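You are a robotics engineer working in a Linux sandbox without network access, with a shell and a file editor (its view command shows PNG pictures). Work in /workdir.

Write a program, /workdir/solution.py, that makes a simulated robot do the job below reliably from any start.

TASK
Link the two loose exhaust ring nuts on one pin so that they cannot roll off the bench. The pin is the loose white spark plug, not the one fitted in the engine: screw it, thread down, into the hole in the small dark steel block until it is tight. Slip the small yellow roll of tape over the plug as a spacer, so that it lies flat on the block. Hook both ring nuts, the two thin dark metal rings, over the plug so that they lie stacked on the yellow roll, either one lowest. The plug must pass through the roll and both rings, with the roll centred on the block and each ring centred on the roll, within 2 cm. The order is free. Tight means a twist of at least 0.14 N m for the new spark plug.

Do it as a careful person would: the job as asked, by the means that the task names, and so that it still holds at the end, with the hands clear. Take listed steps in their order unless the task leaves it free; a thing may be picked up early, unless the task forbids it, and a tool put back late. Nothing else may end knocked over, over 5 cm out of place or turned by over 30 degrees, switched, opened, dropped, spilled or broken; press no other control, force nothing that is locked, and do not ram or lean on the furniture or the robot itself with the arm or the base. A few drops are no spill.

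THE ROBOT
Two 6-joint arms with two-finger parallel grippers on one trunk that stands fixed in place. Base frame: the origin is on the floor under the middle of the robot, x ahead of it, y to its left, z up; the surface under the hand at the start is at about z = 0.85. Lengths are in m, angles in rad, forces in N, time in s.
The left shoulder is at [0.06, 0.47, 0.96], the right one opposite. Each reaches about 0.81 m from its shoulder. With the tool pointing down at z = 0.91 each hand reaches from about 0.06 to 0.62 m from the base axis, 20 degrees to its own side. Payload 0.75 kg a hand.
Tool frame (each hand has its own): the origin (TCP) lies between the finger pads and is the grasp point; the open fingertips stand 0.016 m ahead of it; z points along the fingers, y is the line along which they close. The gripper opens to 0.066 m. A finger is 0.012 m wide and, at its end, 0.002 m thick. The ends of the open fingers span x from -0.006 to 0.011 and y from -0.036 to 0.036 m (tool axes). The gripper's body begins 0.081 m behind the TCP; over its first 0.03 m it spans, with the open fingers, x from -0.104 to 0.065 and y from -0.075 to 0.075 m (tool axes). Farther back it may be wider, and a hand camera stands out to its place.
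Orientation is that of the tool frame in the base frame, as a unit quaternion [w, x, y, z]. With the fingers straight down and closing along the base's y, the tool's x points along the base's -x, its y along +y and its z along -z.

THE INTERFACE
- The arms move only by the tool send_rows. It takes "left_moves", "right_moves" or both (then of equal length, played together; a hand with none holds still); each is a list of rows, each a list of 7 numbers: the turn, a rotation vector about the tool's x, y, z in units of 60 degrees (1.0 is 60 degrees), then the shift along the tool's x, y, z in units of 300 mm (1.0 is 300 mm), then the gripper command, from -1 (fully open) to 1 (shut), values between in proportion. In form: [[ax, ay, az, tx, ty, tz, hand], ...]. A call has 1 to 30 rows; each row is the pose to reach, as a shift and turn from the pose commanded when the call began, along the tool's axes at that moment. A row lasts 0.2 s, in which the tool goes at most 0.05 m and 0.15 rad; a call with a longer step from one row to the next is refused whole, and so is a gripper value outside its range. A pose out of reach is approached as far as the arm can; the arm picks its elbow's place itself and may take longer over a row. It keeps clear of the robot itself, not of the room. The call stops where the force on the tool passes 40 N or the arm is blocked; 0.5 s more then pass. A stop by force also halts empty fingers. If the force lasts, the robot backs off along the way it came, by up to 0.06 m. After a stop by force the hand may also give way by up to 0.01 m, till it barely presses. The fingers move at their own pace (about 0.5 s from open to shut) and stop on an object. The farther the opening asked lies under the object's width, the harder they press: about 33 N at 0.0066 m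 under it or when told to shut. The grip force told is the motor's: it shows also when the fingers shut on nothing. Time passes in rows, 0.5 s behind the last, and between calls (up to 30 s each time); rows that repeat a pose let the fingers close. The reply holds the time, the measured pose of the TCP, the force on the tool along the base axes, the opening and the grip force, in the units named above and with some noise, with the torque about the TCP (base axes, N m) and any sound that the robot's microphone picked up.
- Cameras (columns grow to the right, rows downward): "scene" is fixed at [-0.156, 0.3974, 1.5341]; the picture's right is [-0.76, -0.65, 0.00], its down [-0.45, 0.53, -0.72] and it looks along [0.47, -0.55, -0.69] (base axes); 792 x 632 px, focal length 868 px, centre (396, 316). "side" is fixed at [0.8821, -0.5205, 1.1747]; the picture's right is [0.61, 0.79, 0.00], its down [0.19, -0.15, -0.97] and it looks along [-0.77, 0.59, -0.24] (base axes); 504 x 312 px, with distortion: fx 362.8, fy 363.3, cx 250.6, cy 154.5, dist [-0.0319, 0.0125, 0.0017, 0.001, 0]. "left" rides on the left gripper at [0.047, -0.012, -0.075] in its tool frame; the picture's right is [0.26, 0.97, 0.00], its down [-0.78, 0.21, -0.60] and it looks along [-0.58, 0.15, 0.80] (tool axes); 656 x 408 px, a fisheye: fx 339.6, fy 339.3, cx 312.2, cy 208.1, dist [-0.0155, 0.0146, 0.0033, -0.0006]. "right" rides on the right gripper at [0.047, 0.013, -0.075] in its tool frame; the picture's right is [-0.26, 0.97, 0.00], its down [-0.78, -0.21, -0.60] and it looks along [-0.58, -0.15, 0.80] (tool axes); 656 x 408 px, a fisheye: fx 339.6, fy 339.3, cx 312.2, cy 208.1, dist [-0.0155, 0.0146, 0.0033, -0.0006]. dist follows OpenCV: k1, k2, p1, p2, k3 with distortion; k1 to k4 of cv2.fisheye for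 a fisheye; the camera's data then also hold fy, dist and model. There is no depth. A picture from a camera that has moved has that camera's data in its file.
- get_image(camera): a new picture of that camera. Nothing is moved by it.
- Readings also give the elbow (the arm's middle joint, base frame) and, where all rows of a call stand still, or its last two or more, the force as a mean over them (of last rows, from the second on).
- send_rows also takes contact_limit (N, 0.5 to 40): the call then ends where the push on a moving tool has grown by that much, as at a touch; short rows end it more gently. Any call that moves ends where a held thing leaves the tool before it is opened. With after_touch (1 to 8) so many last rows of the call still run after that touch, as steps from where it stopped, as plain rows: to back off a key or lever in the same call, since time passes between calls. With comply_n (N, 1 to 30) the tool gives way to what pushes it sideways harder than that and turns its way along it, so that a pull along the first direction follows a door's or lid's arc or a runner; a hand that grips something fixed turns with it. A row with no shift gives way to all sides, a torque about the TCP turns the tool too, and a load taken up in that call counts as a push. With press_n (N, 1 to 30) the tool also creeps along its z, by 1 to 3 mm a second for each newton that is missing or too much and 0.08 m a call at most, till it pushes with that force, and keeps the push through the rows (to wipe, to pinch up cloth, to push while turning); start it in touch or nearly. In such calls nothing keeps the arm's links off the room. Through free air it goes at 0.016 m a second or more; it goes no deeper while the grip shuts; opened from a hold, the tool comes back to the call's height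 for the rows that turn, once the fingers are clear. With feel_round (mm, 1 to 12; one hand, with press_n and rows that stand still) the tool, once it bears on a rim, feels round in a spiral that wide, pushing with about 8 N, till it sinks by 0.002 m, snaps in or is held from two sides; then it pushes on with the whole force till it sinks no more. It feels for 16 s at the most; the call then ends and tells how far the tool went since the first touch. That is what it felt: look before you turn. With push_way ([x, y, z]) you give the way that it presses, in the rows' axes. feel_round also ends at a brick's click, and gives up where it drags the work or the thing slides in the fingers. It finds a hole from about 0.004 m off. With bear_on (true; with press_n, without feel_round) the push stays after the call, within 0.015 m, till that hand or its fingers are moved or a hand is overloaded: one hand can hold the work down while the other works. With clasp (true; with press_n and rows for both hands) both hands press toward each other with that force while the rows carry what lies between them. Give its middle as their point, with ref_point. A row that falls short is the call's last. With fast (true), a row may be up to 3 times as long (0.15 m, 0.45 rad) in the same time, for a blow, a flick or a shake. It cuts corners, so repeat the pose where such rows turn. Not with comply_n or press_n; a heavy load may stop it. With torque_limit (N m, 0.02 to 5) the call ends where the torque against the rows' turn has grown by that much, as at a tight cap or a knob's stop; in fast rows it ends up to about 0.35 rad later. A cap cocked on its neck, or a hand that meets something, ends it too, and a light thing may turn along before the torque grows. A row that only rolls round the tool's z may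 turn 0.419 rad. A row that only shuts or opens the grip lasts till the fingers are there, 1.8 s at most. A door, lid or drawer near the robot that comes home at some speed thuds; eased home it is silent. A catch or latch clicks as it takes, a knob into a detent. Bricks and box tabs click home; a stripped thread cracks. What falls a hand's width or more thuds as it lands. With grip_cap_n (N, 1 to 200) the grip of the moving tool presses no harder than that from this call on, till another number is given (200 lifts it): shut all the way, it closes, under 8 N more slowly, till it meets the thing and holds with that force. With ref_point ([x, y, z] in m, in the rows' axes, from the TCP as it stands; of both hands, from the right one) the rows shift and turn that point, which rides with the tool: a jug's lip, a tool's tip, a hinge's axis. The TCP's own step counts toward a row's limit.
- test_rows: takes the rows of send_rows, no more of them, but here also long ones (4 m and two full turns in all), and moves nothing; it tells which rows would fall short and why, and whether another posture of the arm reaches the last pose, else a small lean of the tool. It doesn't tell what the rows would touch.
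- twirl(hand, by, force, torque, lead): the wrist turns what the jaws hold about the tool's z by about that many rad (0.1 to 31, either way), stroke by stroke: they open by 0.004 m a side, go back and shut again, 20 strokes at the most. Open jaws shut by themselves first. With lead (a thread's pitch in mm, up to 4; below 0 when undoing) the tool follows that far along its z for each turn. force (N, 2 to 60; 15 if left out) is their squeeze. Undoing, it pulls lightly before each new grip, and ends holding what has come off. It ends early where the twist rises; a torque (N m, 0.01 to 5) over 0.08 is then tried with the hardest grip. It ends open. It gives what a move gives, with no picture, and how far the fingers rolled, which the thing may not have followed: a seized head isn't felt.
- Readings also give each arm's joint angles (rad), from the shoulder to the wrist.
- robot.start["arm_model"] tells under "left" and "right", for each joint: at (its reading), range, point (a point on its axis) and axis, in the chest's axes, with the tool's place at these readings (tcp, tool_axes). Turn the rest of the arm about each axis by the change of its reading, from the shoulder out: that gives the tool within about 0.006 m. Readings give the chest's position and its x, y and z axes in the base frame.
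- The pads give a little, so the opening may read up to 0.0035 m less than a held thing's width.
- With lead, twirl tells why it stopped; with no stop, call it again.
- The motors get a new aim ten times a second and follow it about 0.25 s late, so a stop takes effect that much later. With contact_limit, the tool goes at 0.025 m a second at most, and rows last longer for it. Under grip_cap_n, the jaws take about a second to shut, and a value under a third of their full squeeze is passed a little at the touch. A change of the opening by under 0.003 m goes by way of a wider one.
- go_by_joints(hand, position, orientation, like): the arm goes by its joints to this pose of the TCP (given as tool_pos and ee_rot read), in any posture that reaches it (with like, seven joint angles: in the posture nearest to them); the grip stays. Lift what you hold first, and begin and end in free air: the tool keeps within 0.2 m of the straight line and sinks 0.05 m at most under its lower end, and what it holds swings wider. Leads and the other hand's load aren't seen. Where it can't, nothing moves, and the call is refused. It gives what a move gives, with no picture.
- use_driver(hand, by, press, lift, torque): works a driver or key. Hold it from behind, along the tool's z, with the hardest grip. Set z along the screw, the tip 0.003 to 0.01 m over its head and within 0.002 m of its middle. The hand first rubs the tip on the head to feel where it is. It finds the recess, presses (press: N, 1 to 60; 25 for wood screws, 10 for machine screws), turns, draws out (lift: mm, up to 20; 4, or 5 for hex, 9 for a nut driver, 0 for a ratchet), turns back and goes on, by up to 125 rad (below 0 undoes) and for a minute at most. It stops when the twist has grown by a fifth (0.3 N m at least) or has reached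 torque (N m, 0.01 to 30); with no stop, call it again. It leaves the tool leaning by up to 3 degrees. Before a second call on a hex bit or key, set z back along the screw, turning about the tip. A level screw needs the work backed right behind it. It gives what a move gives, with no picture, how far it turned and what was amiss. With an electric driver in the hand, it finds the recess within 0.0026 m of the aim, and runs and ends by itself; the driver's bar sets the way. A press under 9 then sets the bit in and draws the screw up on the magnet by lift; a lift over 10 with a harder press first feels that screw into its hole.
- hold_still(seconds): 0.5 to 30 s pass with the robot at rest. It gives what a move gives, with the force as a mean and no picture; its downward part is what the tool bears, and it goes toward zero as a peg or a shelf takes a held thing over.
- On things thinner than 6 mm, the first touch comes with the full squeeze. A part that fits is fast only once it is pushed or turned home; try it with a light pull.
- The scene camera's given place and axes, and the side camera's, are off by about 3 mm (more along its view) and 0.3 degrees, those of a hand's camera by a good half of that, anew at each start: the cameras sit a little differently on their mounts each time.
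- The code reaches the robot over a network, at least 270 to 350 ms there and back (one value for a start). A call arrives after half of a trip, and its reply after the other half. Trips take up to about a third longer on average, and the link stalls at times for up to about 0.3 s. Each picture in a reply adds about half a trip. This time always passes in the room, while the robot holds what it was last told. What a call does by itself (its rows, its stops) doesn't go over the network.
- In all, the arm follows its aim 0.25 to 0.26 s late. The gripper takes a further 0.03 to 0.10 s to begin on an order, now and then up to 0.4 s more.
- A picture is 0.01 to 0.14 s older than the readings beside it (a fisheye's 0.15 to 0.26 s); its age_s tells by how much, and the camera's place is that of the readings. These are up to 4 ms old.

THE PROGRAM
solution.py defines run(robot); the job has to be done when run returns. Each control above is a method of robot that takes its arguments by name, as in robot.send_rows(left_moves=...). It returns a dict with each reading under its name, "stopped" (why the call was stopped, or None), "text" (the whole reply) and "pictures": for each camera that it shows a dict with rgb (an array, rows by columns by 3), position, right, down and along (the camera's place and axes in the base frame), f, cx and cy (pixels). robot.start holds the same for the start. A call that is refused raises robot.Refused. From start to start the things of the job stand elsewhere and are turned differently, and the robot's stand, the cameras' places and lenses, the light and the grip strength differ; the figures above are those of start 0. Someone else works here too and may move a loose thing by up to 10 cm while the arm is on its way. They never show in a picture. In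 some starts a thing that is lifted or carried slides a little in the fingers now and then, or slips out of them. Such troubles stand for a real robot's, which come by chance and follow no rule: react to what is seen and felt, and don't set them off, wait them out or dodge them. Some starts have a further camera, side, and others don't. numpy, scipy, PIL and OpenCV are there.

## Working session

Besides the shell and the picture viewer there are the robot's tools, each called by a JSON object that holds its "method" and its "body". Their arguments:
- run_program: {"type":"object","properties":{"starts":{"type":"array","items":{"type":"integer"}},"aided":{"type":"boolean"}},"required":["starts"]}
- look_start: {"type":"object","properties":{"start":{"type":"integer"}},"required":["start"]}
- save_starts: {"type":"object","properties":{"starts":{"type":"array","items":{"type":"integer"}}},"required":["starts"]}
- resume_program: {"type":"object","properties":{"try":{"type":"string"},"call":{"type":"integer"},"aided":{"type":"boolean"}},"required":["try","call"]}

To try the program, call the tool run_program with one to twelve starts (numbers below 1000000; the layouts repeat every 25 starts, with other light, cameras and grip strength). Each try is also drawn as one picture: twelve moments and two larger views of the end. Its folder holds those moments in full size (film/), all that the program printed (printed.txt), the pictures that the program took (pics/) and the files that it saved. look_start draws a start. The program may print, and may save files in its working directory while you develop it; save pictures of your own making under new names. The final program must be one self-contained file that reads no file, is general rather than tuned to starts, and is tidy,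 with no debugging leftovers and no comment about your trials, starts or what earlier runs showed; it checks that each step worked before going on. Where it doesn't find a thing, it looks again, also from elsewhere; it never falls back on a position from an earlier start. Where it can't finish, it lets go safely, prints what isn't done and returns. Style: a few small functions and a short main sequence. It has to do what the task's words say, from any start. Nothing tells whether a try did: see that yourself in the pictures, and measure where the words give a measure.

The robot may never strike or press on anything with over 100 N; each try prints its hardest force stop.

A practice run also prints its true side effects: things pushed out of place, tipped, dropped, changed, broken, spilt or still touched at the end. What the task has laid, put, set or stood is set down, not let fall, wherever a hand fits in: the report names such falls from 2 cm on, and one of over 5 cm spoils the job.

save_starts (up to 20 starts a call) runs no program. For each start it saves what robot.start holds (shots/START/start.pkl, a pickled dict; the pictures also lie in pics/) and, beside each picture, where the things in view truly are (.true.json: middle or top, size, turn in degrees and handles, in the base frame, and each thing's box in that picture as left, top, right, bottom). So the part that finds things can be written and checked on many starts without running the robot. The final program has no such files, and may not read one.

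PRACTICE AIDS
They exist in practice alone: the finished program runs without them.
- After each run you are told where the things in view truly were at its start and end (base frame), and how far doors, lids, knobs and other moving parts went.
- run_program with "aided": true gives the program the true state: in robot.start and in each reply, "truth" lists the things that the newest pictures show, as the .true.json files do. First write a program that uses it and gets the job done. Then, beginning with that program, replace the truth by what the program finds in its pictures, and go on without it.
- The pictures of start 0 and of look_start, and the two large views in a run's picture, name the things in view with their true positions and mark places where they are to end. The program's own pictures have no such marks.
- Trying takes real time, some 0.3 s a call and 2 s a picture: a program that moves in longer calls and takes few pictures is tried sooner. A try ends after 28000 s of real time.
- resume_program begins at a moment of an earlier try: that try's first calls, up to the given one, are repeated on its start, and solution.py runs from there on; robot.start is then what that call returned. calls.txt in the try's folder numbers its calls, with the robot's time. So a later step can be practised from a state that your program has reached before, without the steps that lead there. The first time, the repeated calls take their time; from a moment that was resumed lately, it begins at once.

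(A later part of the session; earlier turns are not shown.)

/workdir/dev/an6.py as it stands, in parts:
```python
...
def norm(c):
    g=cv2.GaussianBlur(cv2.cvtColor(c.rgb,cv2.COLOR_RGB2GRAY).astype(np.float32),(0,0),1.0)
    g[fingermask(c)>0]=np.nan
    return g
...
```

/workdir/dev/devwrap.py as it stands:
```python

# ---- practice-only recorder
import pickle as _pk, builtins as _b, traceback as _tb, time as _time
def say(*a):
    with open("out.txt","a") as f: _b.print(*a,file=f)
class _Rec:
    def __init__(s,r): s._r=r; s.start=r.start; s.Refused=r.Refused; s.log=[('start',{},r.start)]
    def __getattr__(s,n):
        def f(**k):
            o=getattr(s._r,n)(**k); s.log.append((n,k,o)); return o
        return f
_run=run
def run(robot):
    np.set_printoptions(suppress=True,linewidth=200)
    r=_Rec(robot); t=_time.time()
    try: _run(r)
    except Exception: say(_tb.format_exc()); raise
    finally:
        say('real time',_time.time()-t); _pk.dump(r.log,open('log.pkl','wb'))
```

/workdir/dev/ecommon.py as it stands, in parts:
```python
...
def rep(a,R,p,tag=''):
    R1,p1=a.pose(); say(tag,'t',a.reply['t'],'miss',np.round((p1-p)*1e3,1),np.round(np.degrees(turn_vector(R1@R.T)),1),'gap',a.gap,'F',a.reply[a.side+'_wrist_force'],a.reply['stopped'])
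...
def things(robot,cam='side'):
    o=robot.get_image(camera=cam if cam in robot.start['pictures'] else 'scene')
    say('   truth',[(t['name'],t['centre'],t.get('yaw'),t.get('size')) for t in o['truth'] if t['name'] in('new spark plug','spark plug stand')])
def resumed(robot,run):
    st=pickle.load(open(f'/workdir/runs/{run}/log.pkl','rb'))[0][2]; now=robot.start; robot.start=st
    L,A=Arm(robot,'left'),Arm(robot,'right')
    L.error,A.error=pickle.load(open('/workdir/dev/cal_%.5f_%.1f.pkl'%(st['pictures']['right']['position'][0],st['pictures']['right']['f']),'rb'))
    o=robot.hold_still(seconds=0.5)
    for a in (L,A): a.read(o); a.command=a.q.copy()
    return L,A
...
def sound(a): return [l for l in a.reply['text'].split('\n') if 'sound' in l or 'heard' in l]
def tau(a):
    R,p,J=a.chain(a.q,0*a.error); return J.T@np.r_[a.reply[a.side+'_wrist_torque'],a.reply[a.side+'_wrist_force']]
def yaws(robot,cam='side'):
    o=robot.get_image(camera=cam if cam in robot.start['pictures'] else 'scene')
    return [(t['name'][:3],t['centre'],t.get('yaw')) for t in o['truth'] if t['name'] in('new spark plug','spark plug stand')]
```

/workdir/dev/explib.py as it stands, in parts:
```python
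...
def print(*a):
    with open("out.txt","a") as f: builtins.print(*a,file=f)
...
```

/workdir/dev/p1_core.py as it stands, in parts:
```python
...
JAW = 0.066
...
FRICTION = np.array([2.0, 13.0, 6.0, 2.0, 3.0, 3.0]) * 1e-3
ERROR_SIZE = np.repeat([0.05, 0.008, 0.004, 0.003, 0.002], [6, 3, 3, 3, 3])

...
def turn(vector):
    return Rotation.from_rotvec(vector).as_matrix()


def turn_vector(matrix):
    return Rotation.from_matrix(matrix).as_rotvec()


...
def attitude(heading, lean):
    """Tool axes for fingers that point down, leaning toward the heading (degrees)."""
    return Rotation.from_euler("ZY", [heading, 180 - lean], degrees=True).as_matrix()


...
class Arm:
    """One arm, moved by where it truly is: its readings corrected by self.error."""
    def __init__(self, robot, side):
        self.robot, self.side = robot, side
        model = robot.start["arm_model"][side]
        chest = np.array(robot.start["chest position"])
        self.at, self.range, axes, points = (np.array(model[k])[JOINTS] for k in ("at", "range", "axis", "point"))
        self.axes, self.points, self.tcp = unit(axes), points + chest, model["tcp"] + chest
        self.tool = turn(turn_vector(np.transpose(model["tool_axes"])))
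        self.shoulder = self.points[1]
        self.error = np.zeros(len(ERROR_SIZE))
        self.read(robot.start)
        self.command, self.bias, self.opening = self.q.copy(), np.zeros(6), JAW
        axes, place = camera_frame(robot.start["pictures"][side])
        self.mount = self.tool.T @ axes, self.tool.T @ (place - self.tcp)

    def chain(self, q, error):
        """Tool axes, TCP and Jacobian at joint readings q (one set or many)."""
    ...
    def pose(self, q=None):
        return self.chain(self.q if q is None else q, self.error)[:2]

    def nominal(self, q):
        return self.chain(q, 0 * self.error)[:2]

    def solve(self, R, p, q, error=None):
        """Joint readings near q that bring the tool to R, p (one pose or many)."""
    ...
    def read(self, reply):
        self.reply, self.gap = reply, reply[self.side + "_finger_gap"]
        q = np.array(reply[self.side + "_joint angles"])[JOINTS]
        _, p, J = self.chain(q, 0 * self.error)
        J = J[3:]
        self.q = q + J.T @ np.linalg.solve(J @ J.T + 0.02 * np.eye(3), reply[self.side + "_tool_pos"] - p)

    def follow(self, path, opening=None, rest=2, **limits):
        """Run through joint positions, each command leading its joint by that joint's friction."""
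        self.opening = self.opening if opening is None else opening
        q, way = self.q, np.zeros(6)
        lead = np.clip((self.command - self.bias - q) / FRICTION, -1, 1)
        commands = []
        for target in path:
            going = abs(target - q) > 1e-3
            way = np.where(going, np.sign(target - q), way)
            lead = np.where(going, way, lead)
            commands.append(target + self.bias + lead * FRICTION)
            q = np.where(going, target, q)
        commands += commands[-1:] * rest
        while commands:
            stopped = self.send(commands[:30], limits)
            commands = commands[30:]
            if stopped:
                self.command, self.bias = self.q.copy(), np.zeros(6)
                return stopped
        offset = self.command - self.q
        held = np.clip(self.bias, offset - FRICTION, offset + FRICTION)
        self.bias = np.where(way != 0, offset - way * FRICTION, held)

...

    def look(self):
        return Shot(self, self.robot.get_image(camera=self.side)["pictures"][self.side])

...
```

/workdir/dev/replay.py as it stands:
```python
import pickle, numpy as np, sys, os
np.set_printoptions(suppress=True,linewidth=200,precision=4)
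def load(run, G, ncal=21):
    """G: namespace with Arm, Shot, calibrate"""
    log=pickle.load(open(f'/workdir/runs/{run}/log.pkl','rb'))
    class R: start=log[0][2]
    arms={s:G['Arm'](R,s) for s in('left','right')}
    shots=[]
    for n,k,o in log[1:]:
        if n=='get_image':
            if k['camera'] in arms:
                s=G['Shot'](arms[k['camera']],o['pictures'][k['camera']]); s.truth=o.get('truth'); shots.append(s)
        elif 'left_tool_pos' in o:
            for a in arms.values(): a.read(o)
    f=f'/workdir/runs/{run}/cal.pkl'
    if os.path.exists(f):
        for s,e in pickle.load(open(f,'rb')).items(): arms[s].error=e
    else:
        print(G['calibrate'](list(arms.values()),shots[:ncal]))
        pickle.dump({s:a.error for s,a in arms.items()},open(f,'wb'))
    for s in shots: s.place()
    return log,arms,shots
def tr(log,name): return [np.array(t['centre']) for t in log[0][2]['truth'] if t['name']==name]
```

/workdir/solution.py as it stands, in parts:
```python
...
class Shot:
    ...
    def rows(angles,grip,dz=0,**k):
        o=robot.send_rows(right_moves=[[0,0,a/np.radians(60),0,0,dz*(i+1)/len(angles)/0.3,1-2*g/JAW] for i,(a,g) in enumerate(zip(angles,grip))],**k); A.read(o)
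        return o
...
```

```bash
cd /workdir/dev; cat > an9.py <<'E'
exec(open('p1_core.py').read())
from replay import *
log=pickle.load(open('/workdir/runs/007_start3/log.pkl','rb'))
class R: start=log[0][2]
A=Arm(R,'right'); Rc,pc=A.nominal(A.q); c=A.q.copy(); D=[];T=[]
for n,k,o in log[1:]:
    if 'right_moves' in k:
        r=np.array(k['right_moves'][-1]); pc=pc+Rc@r[3:6]*0.3; Rc=Rc@turn(r[:3]*np.radians(60)); c=A.solve(Rc,pc,c)
    elif n!='hold_still': continue
    A.read(o); J=A.chain(A.q,0*A.error)[2]
    D.append(c-A.q); T.append(-J.T@np.r_[o['right_wrist_torque'],o['right_wrist_force']])
D=np.array(D);T=np.array(T)
for k in range(6):
    a=np.polyfit(D[:,k],T[:,k],1); b=np.polyfit(T[:,k],D[:,k],1)
    print(k,'kp',a[0].round(1),(1/b[0]).round(1),'off',a[1].round(3),'res',np.std(T[:,k]-np.polyval(a,D[:,k])).round(3),'tau range',T[:,k].min().round(2),T[:,k].max().round(2))
print(log[-1][2]['text'])
E
python an9.py
```

```text
0 kp 35.8 185.9 off -0.024 res 0.222 tau range -0.67 0.4
1 kp 125.3 140.3 off 0.325 res 0.577 tau range -3.21 2.19
2 kp 167.4 636.5 off -0.366 res 1.549 tau range -3.73 2.6
3 kp 45.0 185.2 off -0.128 res 0.171 tau range -0.49 0.31
4 kp 17.8 1327.4 off 0.007 res 0.733 tau range -1.7 1.75
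5 kp 5.2 18.3 off -0.001 res 0.033 tau range -0.08 0.1
t: 66.7
left_tool_pos: [0.1551, 0.3624, 1.1601]
left_ee_rot: [0.003, 0.001, 1.0, 0.001]
left_wrist_force: [1.7, -1.2, 1.7]
left_mean force: [1.11, -0.93, 1.09]
left_wrist_torque: [0.0, 0.07, 0.04]
left_finger_gap: 0.066
left_grasp_force: 0.0
left_joint angles: [0.853, -0.635, 0.0, 1.784, -0.003, 1.991, 0.848]
left_elbow: [-0.026, 0.5679, 1.237]
right_tool_pos: [0.3062, -0.2198, 0.9605]
right_ee_rot: [0.011, -0.264, 0.965, 0.0]
right_wrist_force: [1.7, 2.4, -5.9]
right_mean force: [0.44, 1.62, -6.1]
right_wrist_torque: [-0.15, 0.31, -0.04]
right_finger_gap: 0.066
right_grasp_force: 0.0
right_joint angles: [0.799, 0.016, 0.0, 1.892, -0.012, 1.216, 0.269]
right_elbow: [0.1049, -0.4239, 1.2588]
right joints allow a turn about the tool's z of: [2.793, -3.316]
chest position: [0.0001, -0.0, 0.9601]
chest axes: [[1.0, 0.0, 0.0], [0.0, 1.0, 0.0], [0.0, 0.0, 1.0]]
```

```bash
cd /workdir/dev; cat > an9.py <<'E'
exec(open('p1_core.py').read())
from replay import *
st=pickle.load(open('/workdir/runs/008_start3/log.pkl','rb'))[0][2]
log=pickle.load(open('/workdir/runs/011_start3/log.pkl','rb'))
class R: start=st
A=Arm(R,'right'); A.read(log[1][2]); Rc,pc=A.nominal(A.q); c=A.q.copy()
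for n,k,o in log[2:]:
    if 'right_moves' in k:
        r=np.array(k['right_moves'][-1]); pc=pc+Rc@r[3:6]*0.3; Rc=Rc@turn(r[:3]*np.radians(60)); c=A.solve(Rc,pc,c)
    else: continue
    A.read(o); J=A.chain(A.q,0*A.error)[2]
    print(np.round((c-A.q)*1e3).astype(int), np.round(-J.T@np.r_[o['right_wrist_torque'],o['right_wrist_force']],2),o['right_wrist_force'],o['right_wrist_torque'])
print(J.round(2))
E
python an9.py
```

```text
[ 0  0  0  0  0 -3] [-0.16  0.48 -0.2  -0.   -0.37  0.02] [-1.3, -1.1, 1.5] [-0.07, -0.01, 0.02]
[  3   8 -13  -2  11  -3] [ 0.29 -0.92 -4.22  0.19 -2.4  -0.03] [-7.6, -10.5, -0.5] [0.09, -0.19, -0.03]
[  3 -21 -13  -2   5  -3] [-0.61 -2.67 -0.67 -0.14  0.65  0.02] [1.2, 3.7, -6.6] [-0.13, -0.03, 0.02]
[  4 -26  -8  -2  -5  -3] [ 0.18 -3.21 -3.26  0.   -1.04 -0.01] [-2.2, -3.4, -6.3] [-0.13, 0.21, -0.01]
[  4 -27   1  -3   3  -5] [ 0.35  0.45  5.73  0.03  3.47 -0.03] [12.8, 14.9, -0.9] [-0.3, 0.34, -0.03]
[  2 -25  -3  -4   7   4] [-0.39  0.28  4.82 -0.29  2.78  0.  ] [9.9, 13.9, -0.5] [-0.4, 0.49, 0.01]
[  2 -24  -3  -2   7   7] [-0.03  0.78  4.28  0.    2.5   0.05] [8.4, 10.5, 0.2] [-0.13, 0.13, 0.05]
[  2 -23  -5  -2   7   4] [0.2  0.38 2.91 0.13 2.06 0.03] [6.0, 6.7, -1.1] [0.19, -0.19, 0.03]
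[  3 -23  -5  -2   5   9] [ 0.23 -1.26 -0.35  0.06  0.67  0.  ] [1.0, 0.4, -4.2] [0.41, -0.27, 0.0]
[  2 -23  -5  -2   3   3] [-0.02 -1.1  -0.45  0.06  0.52  0.03] [0.2, 0.2, -3.7] [0.34, -0.33, 0.03]
[ -1 -23  -6   0   4  -4] [ 0.3   0.71  4.05  0.08  2.24 -0.01] [8.6, 9.8, 0.5] [-0.26, 0.25, -0.01]
[ -1 -23  -6   1   4  -5] [ 0.13 -0.2   1.4   0.07  0.76  0.01] [3.9, 4.4, -0.4] [-0.33, 0.25, 0.01]
[ -1 -22  -7   1   3   0] [-0.08  0.31  2.49  0.09  1.29  0.08] [5.3, 6.7, 0.4] [-0.37, 0.21, 0.08]
[ -1 -22  -7   2   3  -2] [-0.33 -0.07  2.14 -0.08  1.23  0.03] [4.5, 6.8, -0.5] [-0.33, 0.21, 0.03]
[  0 -22  -7  -1   3   2] [-0.22  0.12  2.42  0.01  1.36  0.07] [5.1, 7.0, -0.2] [-0.32, 0.18, 0.07]
[ -1 -21  -8  -1   2  -2] [-0.08 -0.04  1.52 -0.03  0.76 -0.02] [3.5, 4.8, 0.0] [-0.35, 0.24, -0.02]
[ -1 -21  -8   1   2   0] [ 0.36 -0.02  1.63  0.2   0.93  0.04] [4.5, 4.2, -0.3] [-0.24, 0.16, 0.04]
[ -1 -21  -8   1   2   0] [ 0.14 -1.47 -1.27  0.14 -0.36  0.03] [-0.3, -1.0, -2.9] [-0.17, 0.05, 0.03]
[ -1 -21  -7   2   2  -4] [-0.05 -0.54  0.79  0.08  0.59  0.02] [2.6, 3.4, -1.3] [-0.26, 0.09, 0.02]
[ -1 -21  -8   1   2  -2] [ 0.36 -0.23  1.41  0.26  0.82  0.05] [4.4, 4.0, -0.6] [-0.32, 0.16, 0.05]
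[-1 -9  2  1 -6 -4] [-0.11  1.66  2.83  0.07  0.55  0.02] [4.4, 5.9, 4.9] [-0.81, 0.49, 0.02]
[-1 -9  1  1 -4  2] [-0.21  0.43  0.47  0.2  -0.21  0.09] [0.6, 1.2, 1.9] [-0.52, 0.12, 0.09]
[ 0 -9  1 -1 -4  6] [-0.19  0.02  0.18  0.22 -0.28  0.1 ] [0.6, 1.1, 1.1] [-0.57, 0.14, 0.1]
[ 0 -9  1 -1 -4 10] [-0.36  0.4   0.67  0.16 -0.16  0.1 ] [0.9, 2.1, 2.0] [-0.63, 0.18, 0.1]
[  2   4  10  -3 -18   3] [0.24 5.05 4.39 0.03 0.13 0.02] [3.8, 3.8, 13.2] [-0.75, 0.7, 0.03]
[  1   4   9  -2 -16   2] [ 0.13  5.33  4.21  0.11 -0.03  0.07] [2.8, 2.8, 13.8] [-0.72, 0.55, 0.07]
[  1   5   8  -2 -15  -1] [ 0.23  4.99  3.14  0.13 -0.61  0.05] [1.1, 0.3, 13.4] [-0.69, 0.55, 0.06]
[  1   5   8  -1 -15   5] [ 0.09  4.78  3.08  0.09 -0.57  0.06] [1.0, 0.7, 12.9] [-0.7, 0.54, 0.06]
[  1  19  15  -1 -24   5] [-0.24  8.94  6.56 -0.17 -0.05  0.01] [2.2, 3.6, 22.4] [-0.8, 0.73, 0.02]
[  1  20  13  -2 -17   6] [ 0.34  7.37  4.73  0.2  -0.46  0.08] [1.4, 0.2, 18.7] [-0.68, 0.52, 0.08]
[  0  20  12   1 -15   3] [ 0.18  5.77  1.98  0.04 -1.18  0.04] [-3.2, -4.9, 14.5] [-0.08, 0.17, 0.05]
[  0  20  12  -1 -15   7] [-0.11  6.52  3.89  0.19 -0.57  0.13] [-0.1, -0.2, 16.6] [-0.64, 0.32, 0.13]
[[ 0.   -0.78 -0.78  0.56 -0.78  0.03]
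 [ 0.    0.62  0.62  0.71  0.62  0.04]
 [ 1.    0.    0.   -0.43  0.   -1.  ]
 [-0.34 -0.04 -0.21 -0.14 -0.12 -0.  ]
 [ 0.27 -0.05 -0.26  0.11 -0.16 -0.  ]
 [ 0.   -0.44 -0.28  0.   -0.01 -0.  ]]
```

```bash
cd /workdir/dev; python - <<'E'
s=open('p1_core.py').read()
a=s.index('    def follow('); b=s.index('    def look(')
s=s[:a]+'''    def plan(self, path, opening=None, press=0):
        """Add rows through joint positions. Commands lead each joint by its friction, and by a push downward."""
        if not self.rows:
            self.aim, self.way = self.q, np.zeros(6)
        self.opening = self.opening if opening is None else opening
        for target in path:
            going = abs(target - self.aim) > 1e-3
            self.way = np.where(going, np.sign(target - self.aim), self.way)
            self.aim = np.where(going, target, self.aim)
            push = -press * self.chain(target, self.error)[2][5] / STIFFNESS
            self.rows.append((target + self.bias + self.way * FRICTION + push, self.opening))

    def go(self, free=True, **limits):
        """Send the planned rows; tells why they were stopped, if they were. Free moves show the joints' sag."""
        rows, self.rows = self.rows, []
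        for k in range(0, len(rows), 30):
            commands, openings = map(np.array, zip(*rows[k:k + 30]))
            R0, p0 = self.nominal(self.command)
            R, p = self.nominal(commands)
            moves = np.c_[turn_vector(R0.T @ R) / np.radians(60), (p - p0) @ R0 / 0.3, 1 - 2 * openings / JAW]
            self.read(self.robot.send_rows(**{self.side + "_moves": moves.tolist()}, **limits))
            self.command = commands[-1]
            if self.reply["stopped"]:
                self.command = self.q.copy()
                return self.reply["stopped"]
        if free:
            offset = self.command - self.q
            held = np.clip(self.bias, offset - FRICTION, offset + FRICTION)
            self.bias = np.where(self.way != 0, offset - self.way * FRICTION, held)

    def line(self, R, p, step=0.03):
        """Joint positions along the straight way to R, p from the end of the planned rows."""
        path = [self.aim if self.rows else self.q]
        R0, p0 = self.pose(path[0])
        w = turn_vector(R @ R0.T)
        n = int(max(np.linalg.norm(p - p0) / step, np.linalg.norm(w) / 0.1)) + 1
        for s in np.arange(1, n + 1) / n:
            path.append(self.solve(turn(w * s) @ R0, p0 + (p - p0) * s, path[-1]))
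        return path[1:]

    def move(self, R, p, step=0.03, opening=None, **limits):
        path = self.line(R, np.asarray(p), step)
        self.plan(path + path[-1:], opening)
        return self.go(**limits)

    def settle(self, R, p, within=0.001, tries=5):
        """Move to R, p and correct what friction leaves; tells whether it got there."""
        for _ in range(tries):
            self.move(R, p)
            R1, p1 = self.pose()
            if np.linalg.norm(p1 - p) < within and np.linalg.norm(turn_vector(R1 @ R.T)) < 12 * within:
                return True
        return False

    def grip(self, opening):
        self.plan([self.q])
        self.plan([self.q], opening)
        self.go(free=False)

'''+s[b:]
s=s.replace("self.command, self.bias, self.opening = self.q.copy(), np.zeros(6), JAW","self.command, self.bias, self.opening, self.rows = self.q.copy(), np.zeros(6), JAW, []")
s=s.replace("ERROR_SIZE =","STIFFNESS = np.array([250.0, 250.0, 250.0, 40.0, 40.0, 15.0])\nERROR_SIZE =",1)
open('p1_core.py','w').write(s)
E
cat > e4.py <<'E'
def run(robot):
    L,A=resumed(robot,'008_start3'); things(robot)
    p=np.array([0.3265,-0.131,0.895]); h=90
    A.grip(0.034)
    for k in range(4): A.move(attitude(h,0),p); rep(A,attitude(h,0),p)
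    say('bias',A.bias*1e3)
    def log(tag): say(tag,'lag',np.round(1e3*(A.command-A.q)),'tau6 %.3f'%tau(A)[5],A.gap,np.round(A.pose()[1],4),A.reply['right_wrist_force'],A.reply['stopped'],sound(A),yaws(robot))
    e6=np.eye(6)[5]; done=False
    for s in range(5):
        A.grip(0); q=A.q.copy()
        for k in range(1,9):
            A.plan([q+e6*np.radians(15)*(k-0.5),q+e6*np.radians(15)*k,q+e6*np.radians(15)*k],press=12); A.go(free=False); log((s,k))
            if A.command[5]-A.q[5]>0.04 or abs(tau(A)[5])>0.25: done=True; break
        if done: break
        A.grip(0.034); A.move(attitude(h,0),A.pose()[1])
    q=q+e6*np.radians(15)*k
    for press in (12,20,28):
        for j in range(4):
            q=q+e6*0.04; A.plan([q,q],press=press); A.go(free=False); log(('p',press))
    A.grip(0.04); log('end')
E
cat p1_core.py ecommon.py e4.py devwrap.py > ../solution.py
```

```text
(no output)
```

{"method": "resume_program", "body": {"try": "009_start3", "call": 122, "aided": true}}

```text
start 3: the program crashed; ended at 514 s after 103 calls; force stops 0; side effects: none; picture: runs/012_start3/film.png
truly, at the start (base frame, m): spark plug stand middle [0.335, -0.14, 0.861], turned 48.0 degrees; insulating tape middle [0.527, -0.27, 0.86], turned 101.0 degrees; exhaust ring nut middle [0.279, -0.037, 0.854], turned -70.0 degrees; exhaust ring nut middle [0.316, 0.04, 0.855], turned 142.0 degrees; old spark plug middle [0.423, 0.436, 0.969], turned -84.0 degrees; new spark plug middle [0.34, -0.25, 0.887], turned -90.0 degrees; air box cover middle [0.397, 0.188, 1.079], turned -91.0 degrees; rusty footrest bar middle [0.382, 0.427, 0.859], turned -90.0 degrees; flywheel middle [0.341, 0.269, 0.924], turned to 0.4 degrees (shut 0.0, open 360.0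); black air filter middle [0.396, 0.187, 1.068], turned -91.0 degrees; sale page middle [0.424, -0.365, 0.85], its own corners [[0.276, -0.218, 0.85], [0.272, -0.507, 0.854], [0.571, -0.513, 0.85], [0.576, -0.223, 0.85]], 100% lying open; headline page middle [0.463, 0.396, 0.85], its own corners [[0.303, 0.568, 0.852], [0.258, 0.282, 0.85], [0.623, 0.224, 0.85], [0.668, 0.51, 0.854]], 100% lying open; moped engine middle [0.425, 0.22, 0.953], turned -90.0 degrees; brake arm middle [0.562, 0.244, 1.033], turned to -0.0 degrees (shut 0.0, open 25.0); drive sprocket middle [0.339, 0.157, 0.929], turned to 0.0 degrees (shut 0.0, open 360.0); front wheel middle [0.622, 0.294, 1.029], turned -90.0 degrees
truly, at the end (base frame, m): spark plug stand middle [0.325, -0.137, 0.861], turned 42.0 degrees; insulating tape middle [0.526, -0.27, 0.86], turned 102.0 degrees; exhaust ring nut middle [0.279, -0.037, 0.854], turned -70.0 degrees; exhaust ring nut middle [0.316, 0.04, 0.855], turned 142.0 degrees; new spark plug middle [0.325, -0.137, 0.895], turned 30.0 degrees; yellow-edged page middle [0.407, 0.089, 0.85], its own corners [[0.29, 0.241, 0.85], [0.274, -0.048, 0.85], [0.523, -0.063, 0.85], [0.54, 0.227, 0.85]], 100% lying open; sale page middle [0.424, -0.366, 0.85], its own corners [[0.275, -0.221, 0.85], [0.274, -0.51, 0.854], [0.573, -0.512, 0.85], [0.575, -0.222, 0.85]], 100% lying open; taped carton middle [0.588, -0.014, 0.881], turned -91.0 degrees; drive sprocket middle [0.339, 0.157, 0.929], turned to 0.0 degrees (shut 0.0, open 360.0); air box cover middle [0.397, 0.188, 1.079], turned -91.0 degrees; black air filter middle [0.396, 0.187, 1.068], turned -91.0 degrees; gear lever middle [0.316, 0.175, 0.865], turned to -0.0 degrees (shut 0.0, open 24.0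); flywheel middle [0.341, 0.269, 0.924], turned to 0.4 degrees (shut 0.0, open 360.0); oil filler cap middle [0.456, 0.128, 1.029], turned -90.0 degrees; black saddle middle [0.611, -0.045, 0.986], turned -91.0 degrees; old spark plug middle [0.423, 0.436, 0.969], turned -84.0 degrees
truly, parts that move: flywheel turns from 0 (shut) to 360 (open) degrees: 0.4 at the start, 0.4 to 0.4 on the way, 0.4 at the end; brake arm turns from 0 (shut) to 25 (open) degrees: -0 at the start, -0 to -0 on the way, -0 at the end; drive sprocket turns from 0 (shut) to 360 (open) degrees: 0 at the start, 0 to 0 on the way, 0 at the end; gear lever turns from 0 (shut) to 24 (open) degrees: -0 at the start, -0 to -0 on the way, -0 at the end
Traceback (most recent call last):
  File "solution.py", line 332, in run
    try: _run(r)
         ~~~~^^^
  File "solution.py", line 315, in run
    q=q+e6*0.04; A.plan([q,q],press=press); A.go(free=False); log(('p',press))
                                            ~~~~^^^^^^^^^^^^
  File "solution.py", line 118, in go
    self.read(self.robot.send_rows(**{self.side + "_moves": moves.tolist()}, **limits))
              ~~~~~~~~~~~~~~~~~~~~^^^^^^^^^^^^^^^^^^^^^^^^^^^^^^^^^^^^^^^^^^^^^^^^^^^^
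  File "solution.py", line 326, in f
    o=getattr(s._r,n)(**k); s.log.append((n,k,o)); return o
Refused: row 1 steps farther than a row can; nothing moved
```

```bash
cd /workdir; cat runs/012*/out.txt | sed "s/, 0.861\]/]/; s/None \[\] //" | cut -c1-250
```

```text
   truth [('spark plug stand', [0.328, -0.133], 44.0, [0.08, 0.06, 0.022]), ('new spark plug', [0.328, -0.133, 0.897], -90.0, [0.023, 0.02, 0.074])]
 t 388.5 miss [-1.  -0.9 -2.6] [-0.4  0.4 -0.2] gap 0.0343 F [-10.1, -14.2, -1.4] None
 t 389.8 miss [ 0.5  1.2 -2.3] [ 0.1 -0.   0.2] gap 0.0343 F [8.6, 11.1, -1.1] None
 t 391.1 miss [ 0.3  0.2 -0.9] [ 0.1 -0.1 -0.3] gap 0.0343 F [9.2, 11.9, -4.1] None
 t 392.4 miss [-0.8  0.3 -0.7] [0.  0.1 0.3] gap 0.0343 F [3.5, 3.6, -3.9] None
bias [ -0.33319085 -12.45754131  -1.97721933  -3.1530168    9.91733625  -2.99814401]
(0, 1) lag [-1.  8. 10. -2. 10.  7.] tau6 -0.128 0.019 [ 0.3253 -0.1309  0.8943] [9.9, 11.9, 9.0] [('spa', [0.327, -0.134], 44.0), ('new', [0.327, -0.134, 0.897], -104.0)]
(0, 2) lag [-1.  9.  9.  1. 12.  6.] tau6 -0.067 0.019 [ 0.3253 -0.1311  0.8942] [10.5, 12.3, 10.9] [('spa', [0.327, -0.135], 44.0), ('new', [0.327, -0.135, 0.897], -119.0)]
(0, 3) lag [-0. 22.  3.  1. 15. -6.] tau6 -0.030 0.019 [ 0.3254 -0.1312  0.8942] [2.2, 1.2, 9.6] [('spa', [0.327, -0.135], 44.0), ('new', [0.327, -0.135, 0.897], -135.0)]
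(0, 4) lag [-1. 22.  2.  3. 15. -4.] tau6 -0.022 0.019 [ 0.3256 -0.1314  0.8942] [-3.8, -8.5, 5.7] [('spa', [0.327, -0.135], 44.0), ('new', [0.327, -0.135, 0.897], -149.0)]
(0, 5) lag [ 1. 21.  4.  0. 12. -4.] tau6 -0.024 0.019 [ 0.3257 -0.1316  0.8941] [-2.8, -6.3, 5.4] [('spa', [0.327, -0.135], 44.0), ('new', [0.327, -0.135, 0.897], -165.0)]
(0, 6) lag [ 3.  8. 11.  0.  8.  5.] tau6 -0.051 0.019 [ 0.3256 -0.1318  0.894 ] [7.7, 6.9, 6.8] [('spa', [0.327, -0.135], 44.0), ('new', [0.327, -0.135, 0.897], -179.0)]
(0, 7) lag [ 3.  8. 10.  0.  5.  7.] tau6 -0.041 0.019 [ 0.3256 -0.1318  0.894 ] [3.7, 3.2, 6.6] [('spa', [0.327, -0.135], 44.0), ('new', [0.327, -0.135, 0.897], 166.0)]
(0, 8) lag [ 3.  8. 10.  0.  4.  5.] tau6 -0.081 0.019 [ 0.3255 -0.1319  0.8939] [4.7, 3.1, 6.9] [('spa', [0.327, -0.135], 44.0), ('new', [0.327, -0.135, 0.897], 151.0)]
(1, 1) lag [-3.  9. 11. -3.  1. -1.] tau6 -0.069 0.019 [ 0.3233 -0.1338  0.8945] [4.7, 6.6, 10.6] [('spa', [0.326, -0.135], 44.0), ('new', [0.326, -0.135, 0.896], 135.0)]
(1, 2) lag [-3.  9.  5. -6.  1.  5.] tau6 -0.008 0.019 [ 0.3228 -0.1335  0.8944] [2.6, 4.8, 9.2] [('spa', [0.326, -0.135], 44.0), ('new', [0.326, -0.135, 0.896], 120.0)]
(1, 3) lag [-5.  9.  5. -7.  1. -5.] tau6 -0.013 0.019 [ 0.3222 -0.1332  0.8942] [-4.3, -2.8, 5.1] [('spa', [0.326, -0.135], 44.0), ('new', [0.326, -0.135, 0.896], 105.0)]
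(1, 4) lag [-7.  8.  5. -8.  1.  8.] tau6 -0.148 0.019 [ 0.322  -0.1329  0.8942] [-1.0, 5.0, 8.8] [('spa', [0.326, -0.135], 44.0), ('new', [0.326, -0.135, 0.896], 91.0)]
(1, 5) lag [-8.  9.  4. -9.  3.  1.] tau6 0.021 0.019 [ 0.3218 -0.1326  0.8941] [-0.4, 1.9, 6.3] [('spa', [0.326, -0.135], 43.0), ('new', [0.326, -0.135, 0.896], 75.0)]
(1, 6) lag [-8.  8.  5. -9.  4. -1.] tau6 -0.034 0.019 [ 0.3217 -0.1327  0.8941] [-4.2, -3.9, 2.3] [('spa', [0.326, -0.136], 43.0), ('new', [0.326, -0.136, 0.896], 60.0)]
(1, 7) lag [-8.  8.  5. -8.  4. -8.] tau6 -0.009 0.019 [ 0.322  -0.1323  0.8941] [-2.5, 0.1, 5.1] [('spa', [0.326, -0.136], 43.0), ('new', [0.326, -0.136, 0.896], 45.0)]
(1, 8) lag [-9.  8.  5. -7.  7. -1.] tau6 0.027 0.019 [ 0.322  -0.1324  0.894 ] [-5.6, -2.0, 0.7] [('spa', [0.326, -0.136], 42.0), ('new', [0.326, -0.136, 0.896], 30.0)]
(2, 1) lag [-0.  9. 10. -5.  4.  3.] tau6 -0.096 0.019 [ 0.3227 -0.1334  0.8939] [9.3, 11.6, 12.4] [('spa', [0.325, -0.136], 42.0), ('new', [0.325, -0.136, 0.896], 15.0)]
(2, 2) lag [-0.  9.  9. -4.  6.  5.] tau6 -0.112 0.019 [ 0.3224 -0.1335  0.8936] [0.8, 2.7, 6.8] [('spa', [0.325, -0.136], 42.0), ('new', [0.325, -0.136, 0.896], 0.0)]
(2, 3) lag [-0.  9.  3. -4.  9.  2.] tau6 0.001 0.019 [ 0.3224 -0.1335  0.8936] [4.1, 6.3, 5.6] [('spa', [0.325, -0.136], 42.0), ('new', [0.325, -0.136, 0.896], -15.0)]
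(2, 4) lag [-0. 10.  2. -4.  9.  5.] tau6 -0.040 0.019 [ 0.3224 -0.1336  0.8935] [0.0, 1.0, 4.7] [('spa', [0.325, -0.136], 42.0), ('new', [0.325, -0.136, 0.896], -30.0)]
(2, 5) lag [-0. 10.  2. -4.  9. -2.] tau6 -0.009 0.019 [ 0.3223 -0.1336  0.8935] [3.1, 3.5, 4.8] [('spa', [0.325, -0.136], 42.0), ('new', [0.325, -0.136, 0.896], -45.0)]
(2, 6) lag [-2.  9.  2. -4.  9.  2.] tau6 -0.048 0.019 [ 0.3223 -0.1336  0.8934] [4.8, 7.2, 7.9] [('spa', [0.325, -0.136], 42.0), ('new', [0.325, -0.136, 0.896], -60.0)]
(2, 7) lag [-2.  9.  2. -4.  9.  7.] tau6 -0.038 0.019 [ 0.3223 -0.1336  0.8933] [1.4, 2.1, 6.4] [('spa', [0.325, -0.136], 42.0), ('new', [0.325, -0.136, 0.896], -75.0)]
(2, 8) lag [-3. 10.  1. -4. 11. -3.] tau6 -0.050 0.019 [ 0.3223 -0.1336  0.8933] [-2.3, -1.8, 3.1] [('spa', [0.325, -0.136], 42.0), ('new', [0.325, -0.136, 0.896], -90.0)]
(3, 1) lag [ 0. 13.  9. -4.  7.  3.] tau6 0.013 0.019 [ 0.3227 -0.1334  0.8949] [10.2, 12.8, 14.5] [('spa', [0.325, -0.136], 42.0), ('new', [0.325, -0.136, 0.896], -105.0)]
(3, 2) lag [-0. 27.  2. -1. 11.  6.] tau6 -0.031 0.019 [ 0.3227 -0.1334  0.8949] [-4.5, -6.0, 8.9] [('spa', [0.325, -0.136], 42.0), ('new', [0.325, -0.136, 0.896], -120.0)]
(3, 3) lag [-0. 26.  4. -0. 10. -5.] tau6 -0.021 0.019 [ 0.3227 -0.1334  0.8948] [-5.1, -6.8, 9.8] [('spa', [0.325, -0.136], 42.0), ('new', [0.325, -0.136, 0.896], -136.0)]
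(3, 4) lag [-2. 25.  5. -0.  8.  3.] tau6 -0.021 0.019 [ 0.3227 -0.1335  0.8947] [-5.4, -5.1, 8.7] [('spa', [0.325, -0.136], 42.0), ('new', [0.325, -0.136, 0.895], -150.0)]
(3, 5) lag [-2. 24.  7. -0.  5.  1.] tau6 -0.102 0.019 [ 0.3228 -0.1334  0.8947] [-3.5, -4.4, 9.9] [('spa', [0.325, -0.136], 42.0), ('new', [0.325, -0.136, 0.895], -165.0)]
(3, 6) lag [-2. 11.  6. -1.  5.  1.] tau6 -0.029 0.019 [ 0.3227 -0.1335  0.8947] [3.8, 6.5, 8.3] [('spa', [0.325, -0.137], 42.0), ('new', [0.325, -0.137, 0.895], 180.0)]
(3, 7) lag [-1. 11.  6. -0.  6.  2.] tau6 -0.029 0.019 [ 0.3226 -0.1336  0.8946] [3.8, 4.5, 7.2] [('spa', [0.325, -0.137], 42.0), ('new', [0.325, -0.137, 0.895], 165.0)]
(3, 8) lag [-3. 11.  5. -0.  5.  6.] tau6 -0.029 0.019 [ 0.3226 -0.1337  0.8945] [5.2, 7.0, 7.1] [('spa', [0.325, -0.137], 42.0), ('new', [0.325, -0.137, 0.895], 150.0)]
(4, 1) lag [ 0. 12. 13. -2.  3.  4.] tau6 -0.069 0.019 [ 0.3229 -0.1336  0.895 ] [8.0, 9.9, 13.1] [('spa', [0.325, -0.136], 42.0), ('new', [0.325, -0.136, 0.895], 135.0)]
(4, 2) lag [ 1. 12. 12. -2.  3.  6.] tau6 -0.080 0.019 [ 0.3227 -0.1336  0.8949] [2.5, 3.3, 10.3] [('spa', [0.325, -0.136], 42.0), ('new', [0.325, -0.137, 0.895], 120.0)]
(4, 3) lag [ 1. 12.  6. -4.  6.  4.] tau6 -0.103 0.019 [ 0.3227 -0.1336  0.8949] [-3.0, -3.8, 4.8] [('spa', [0.325, -0.136], 42.0), ('new', [0.325, -0.137, 0.895], 105.0)]
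(4, 4) lag [ 1. 12.  6. -4.  6.  9.] tau6 -0.061 0.019 [ 0.3226 -0.1336  0.8948] [1.4, 1.8, 5.6] [('spa', [0.325, -0.136], 42.0), ('new', [0.325, -0.137, 0.895], 90.0)]
(4, 5) lag [ 1. 12.  6. -4.  6.  6.] tau6 -0.041 0.019 [ 0.3226 -0.1336  0.8948] [1.2, 0.8, 5.0] [('spa', [0.325, -0.137], 42.0), ('new', [0.325, -0.137, 0.895], 75.0)]
(4, 6) lag [ 1. 12.  6. -4.  6.  9.] tau6 -0.071 0.019 [ 0.3226 -0.1336  0.8947] [1.6, 1.7, 5.2] [('spa', [0.325, -0.137], 42.0), ('new', [0.325, -0.137, 0.895], 60.0)]
(4, 7) lag [ 1. 12.  6. -4.  6.  3.] tau6 -0.061 0.019 [ 0.3227 -0.1336  0.8946] [-0.2, -2.0, 5.6] [('spa', [0.325, -0.137], 42.0), ('new', [0.325, -0.137, 0.895], 45.0)]
(4, 8) lag [-0. 11.  6. -2.  3.  0.] tau6 -0.008 0.019 [ 0.3227 -0.1336  0.8946] [4.9, 3.1, 9.8] [('spa', [0.325, -0.137], 42.0), ('new', [0.325, -0.137, 0.895], 30.0)]
Traceback (most recent call last):
  File "solution.py", line 332, in run
    try: _run(r)
         ~~~~^^^
  File "solution.py", line 315, in run
    q=q+e6*0.04; A.plan([q,q],press=press); A.go(free=False); log(('p',press))
                                            ~~~~^^^^^^^^^^^^
  File "solution.py", line 118, in go
    self.read(self.robot.send_rows(**{self.side + "_moves": moves.tolist()}, **limits))
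              ~~~~~~~~~~~~~~~~~~~~^^^^^^^^^^^^^^^^^^^^^^^^^^^^^^^^^^^^^^^^^^^^^^^^^^^^
  File "solution.py", line 326, in f
    o=getattr(s._r,n)(**k); s.log.append((n,k,o)); return o
Refused: row 1 steps farther than a row can; nothing moved

real time 278.90993213653564
```

```bash
cd /workdir/dev; cat > e4.py <<'E'
def run(robot):
    L,A=resumed(robot,'008_start3')
    p=np.array([0.3265,-0.131,0.895]); h=90
    A.grip(0.034)
    for k in range(3): A.move(attitude(h,0),p)
    def log(tag): say(tag,'t',A.reply['t'],'lag6 %.0f'%(1e3*(A.command-A.q)[5]),'q6 %.3f'%A.q[5],'tau6 %.3f'%tau(A)[5],A.gap,np.round(A.pose()[1],4),A.reply['right_wrist_force'],(A.reply['stopped'] or '')[:50],sound(A),yaws(robot))
    e6=np.eye(6)[5]; q0=A.q[5]
    for s in range(22):
        A.grip(0); q=A.q.copy()
        A.plan([q]+[q+e6*a for a in np.linspace(0,np.radians(120),16)[1:]],press=12); stop=A.go(free=False,torque_limit=0.1); log(s)
        if stop: break
        A.grip(0.034); q=A.q.copy(); A.plan([q+e6*a for a in np.linspace(0,q0-q[5],16)[1:]]); A.go()
    q=A.q.copy()
    for press in (12,20,28):
        for j in range(6):
            q=q+e6*0.025*(j>0); A.plan([q,q],press=press); A.go(free=False); log(('p',press))
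    A.grip(0.04); log('end')
E
cat p1_core.py ecommon.py e4.py devwrap.py > ../solution.py
```

```text
(no output)
```

{"method": "resume_program", "body": {"try": "009_start3", "call": 122, "aided": true}}

```text
start 3: the program ran to its end; ended at 703 s after 153 calls; force stops 0; side effects: none; picture: runs/013_start3/film.png
truly, at the start (base frame, m): spark plug stand middle [0.335, -0.14, 0.861], turned 48.0 degrees; insulating tape middle [0.527, -0.27, 0.86], turned 101.0 degrees; exhaust ring nut middle [0.279, -0.037, 0.854], turned -70.0 degrees; exhaust ring nut middle [0.316, 0.04, 0.855], turned 142.0 degrees; old spark plug middle [0.423, 0.436, 0.969], turned -84.0 degrees; new spark plug middle [0.34, -0.25, 0.887], turned -90.0 degrees; air box cover middle [0.397, 0.188, 1.079], turned -91.0 degrees; rusty footrest bar middle [0.382, 0.427, 0.859], turned -90.0 degrees; flywheel middle [0.341, 0.269, 0.924], turned to 0.4 degrees (shut 0.0, open 360.0); black air filter middle [0.396, 0.187, 1.068], turned -91.0 degrees; sale page middle [0.424, -0.365, 0.85], its own corners [[0.276, -0.218, 0.85], [0.272, -0.507, 0.854], [0.571, -0.513, 0.85], [0.576, -0.223, 0.85]], 100% lying open; headline page middle [0.463, 0.396, 0.85], its own corners [[0.303, 0.568, 0.852], [0.258, 0.282, 0.85], [0.623, 0.224, 0.85], [0.668, 0.51, 0.854]], 100% lying open; moped engine middle [0.425, 0.22, 0.953], turned -90.0 degrees; brake arm middle [0.562, 0.244, 1.033], turned to -0.0 degrees (shut 0.0, open 25.0); drive sprocket middle [0.339, 0.157, 0.929], turned to 0.0 degrees (shut 0.0, open 360.0); front wheel middle [0.622, 0.294, 1.029], turned -90.0 degrees
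truly, at the end (base frame, m): spark plug stand middle [0.331, -0.129, 0.861], turned -86.0 degrees; insulating tape middle [0.526, -0.27, 0.86], turned 102.0 degrees; exhaust ring nut middle [0.279, -0.037, 0.854], turned -70.0 degrees; exhaust ring nut middle [0.316, 0.04, 0.855], turned 142.0 degrees; new spark plug middle [0.331, -0.129, 0.894], turned 135.0 degrees; yellow-edged page middle [0.407, 0.089, 0.85], its own corners [[0.29, 0.241, 0.85], [0.274, -0.048, 0.85], [0.523, -0.063, 0.85], [0.54, 0.227, 0.85]], 100% lying open; sale page middle [0.424, -0.366, 0.85], its own corners [[0.275, -0.221, 0.85], [0.274, -0.51, 0.854], [0.573, -0.512, 0.85], [0.575, -0.222, 0.85]], 100% lying open; taped carton middle [0.588, -0.014, 0.881], turned -91.0 degrees; drive sprocket middle [0.339, 0.157, 0.929], turned to 0.0 degrees (shut 0.0, open 360.0); air box cover middle [0.397, 0.188, 1.079], turned -91.0 degrees; black air filter middle [0.396, 0.187, 1.068], turned -91.0 degrees; gear lever middle [0.316, 0.175, 0.865], turned to -0.0 degrees (shut 0.0, open 24.0); flywheel middle [0.341, 0.269, 0.924], turned to 0.4 degrees (shut 0.0, open 360.0); oil filler cap middle [0.456, 0.128, 1.029], turned -90.0 degrees; black saddle middle [0.611, -0.045, 0.986], turned -91.0 degrees; old spark plug middle [0.423, 0.436, 0.969], turned -84.0 degrees
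truly, parts that move: flywheel turns from 0 (shut) to 360 (open) degrees: 0.4 at the start, 0.4 to 0.4 on the way, 0.4 at the end; brake arm turns from 0 (shut) to 25 (open) degrees: -0 at the start, -0 to -0 on the way, -0 at the end; drive sprocket turns from 0 (shut) to 360 (open) degrees: 0 at the start, 0 to 0 on the way, 0 at the end; gear lever turns from 0 (shut) to 24 (open) degrees: -0 at the start, -0 to -0 on the way, -0 at the end
```

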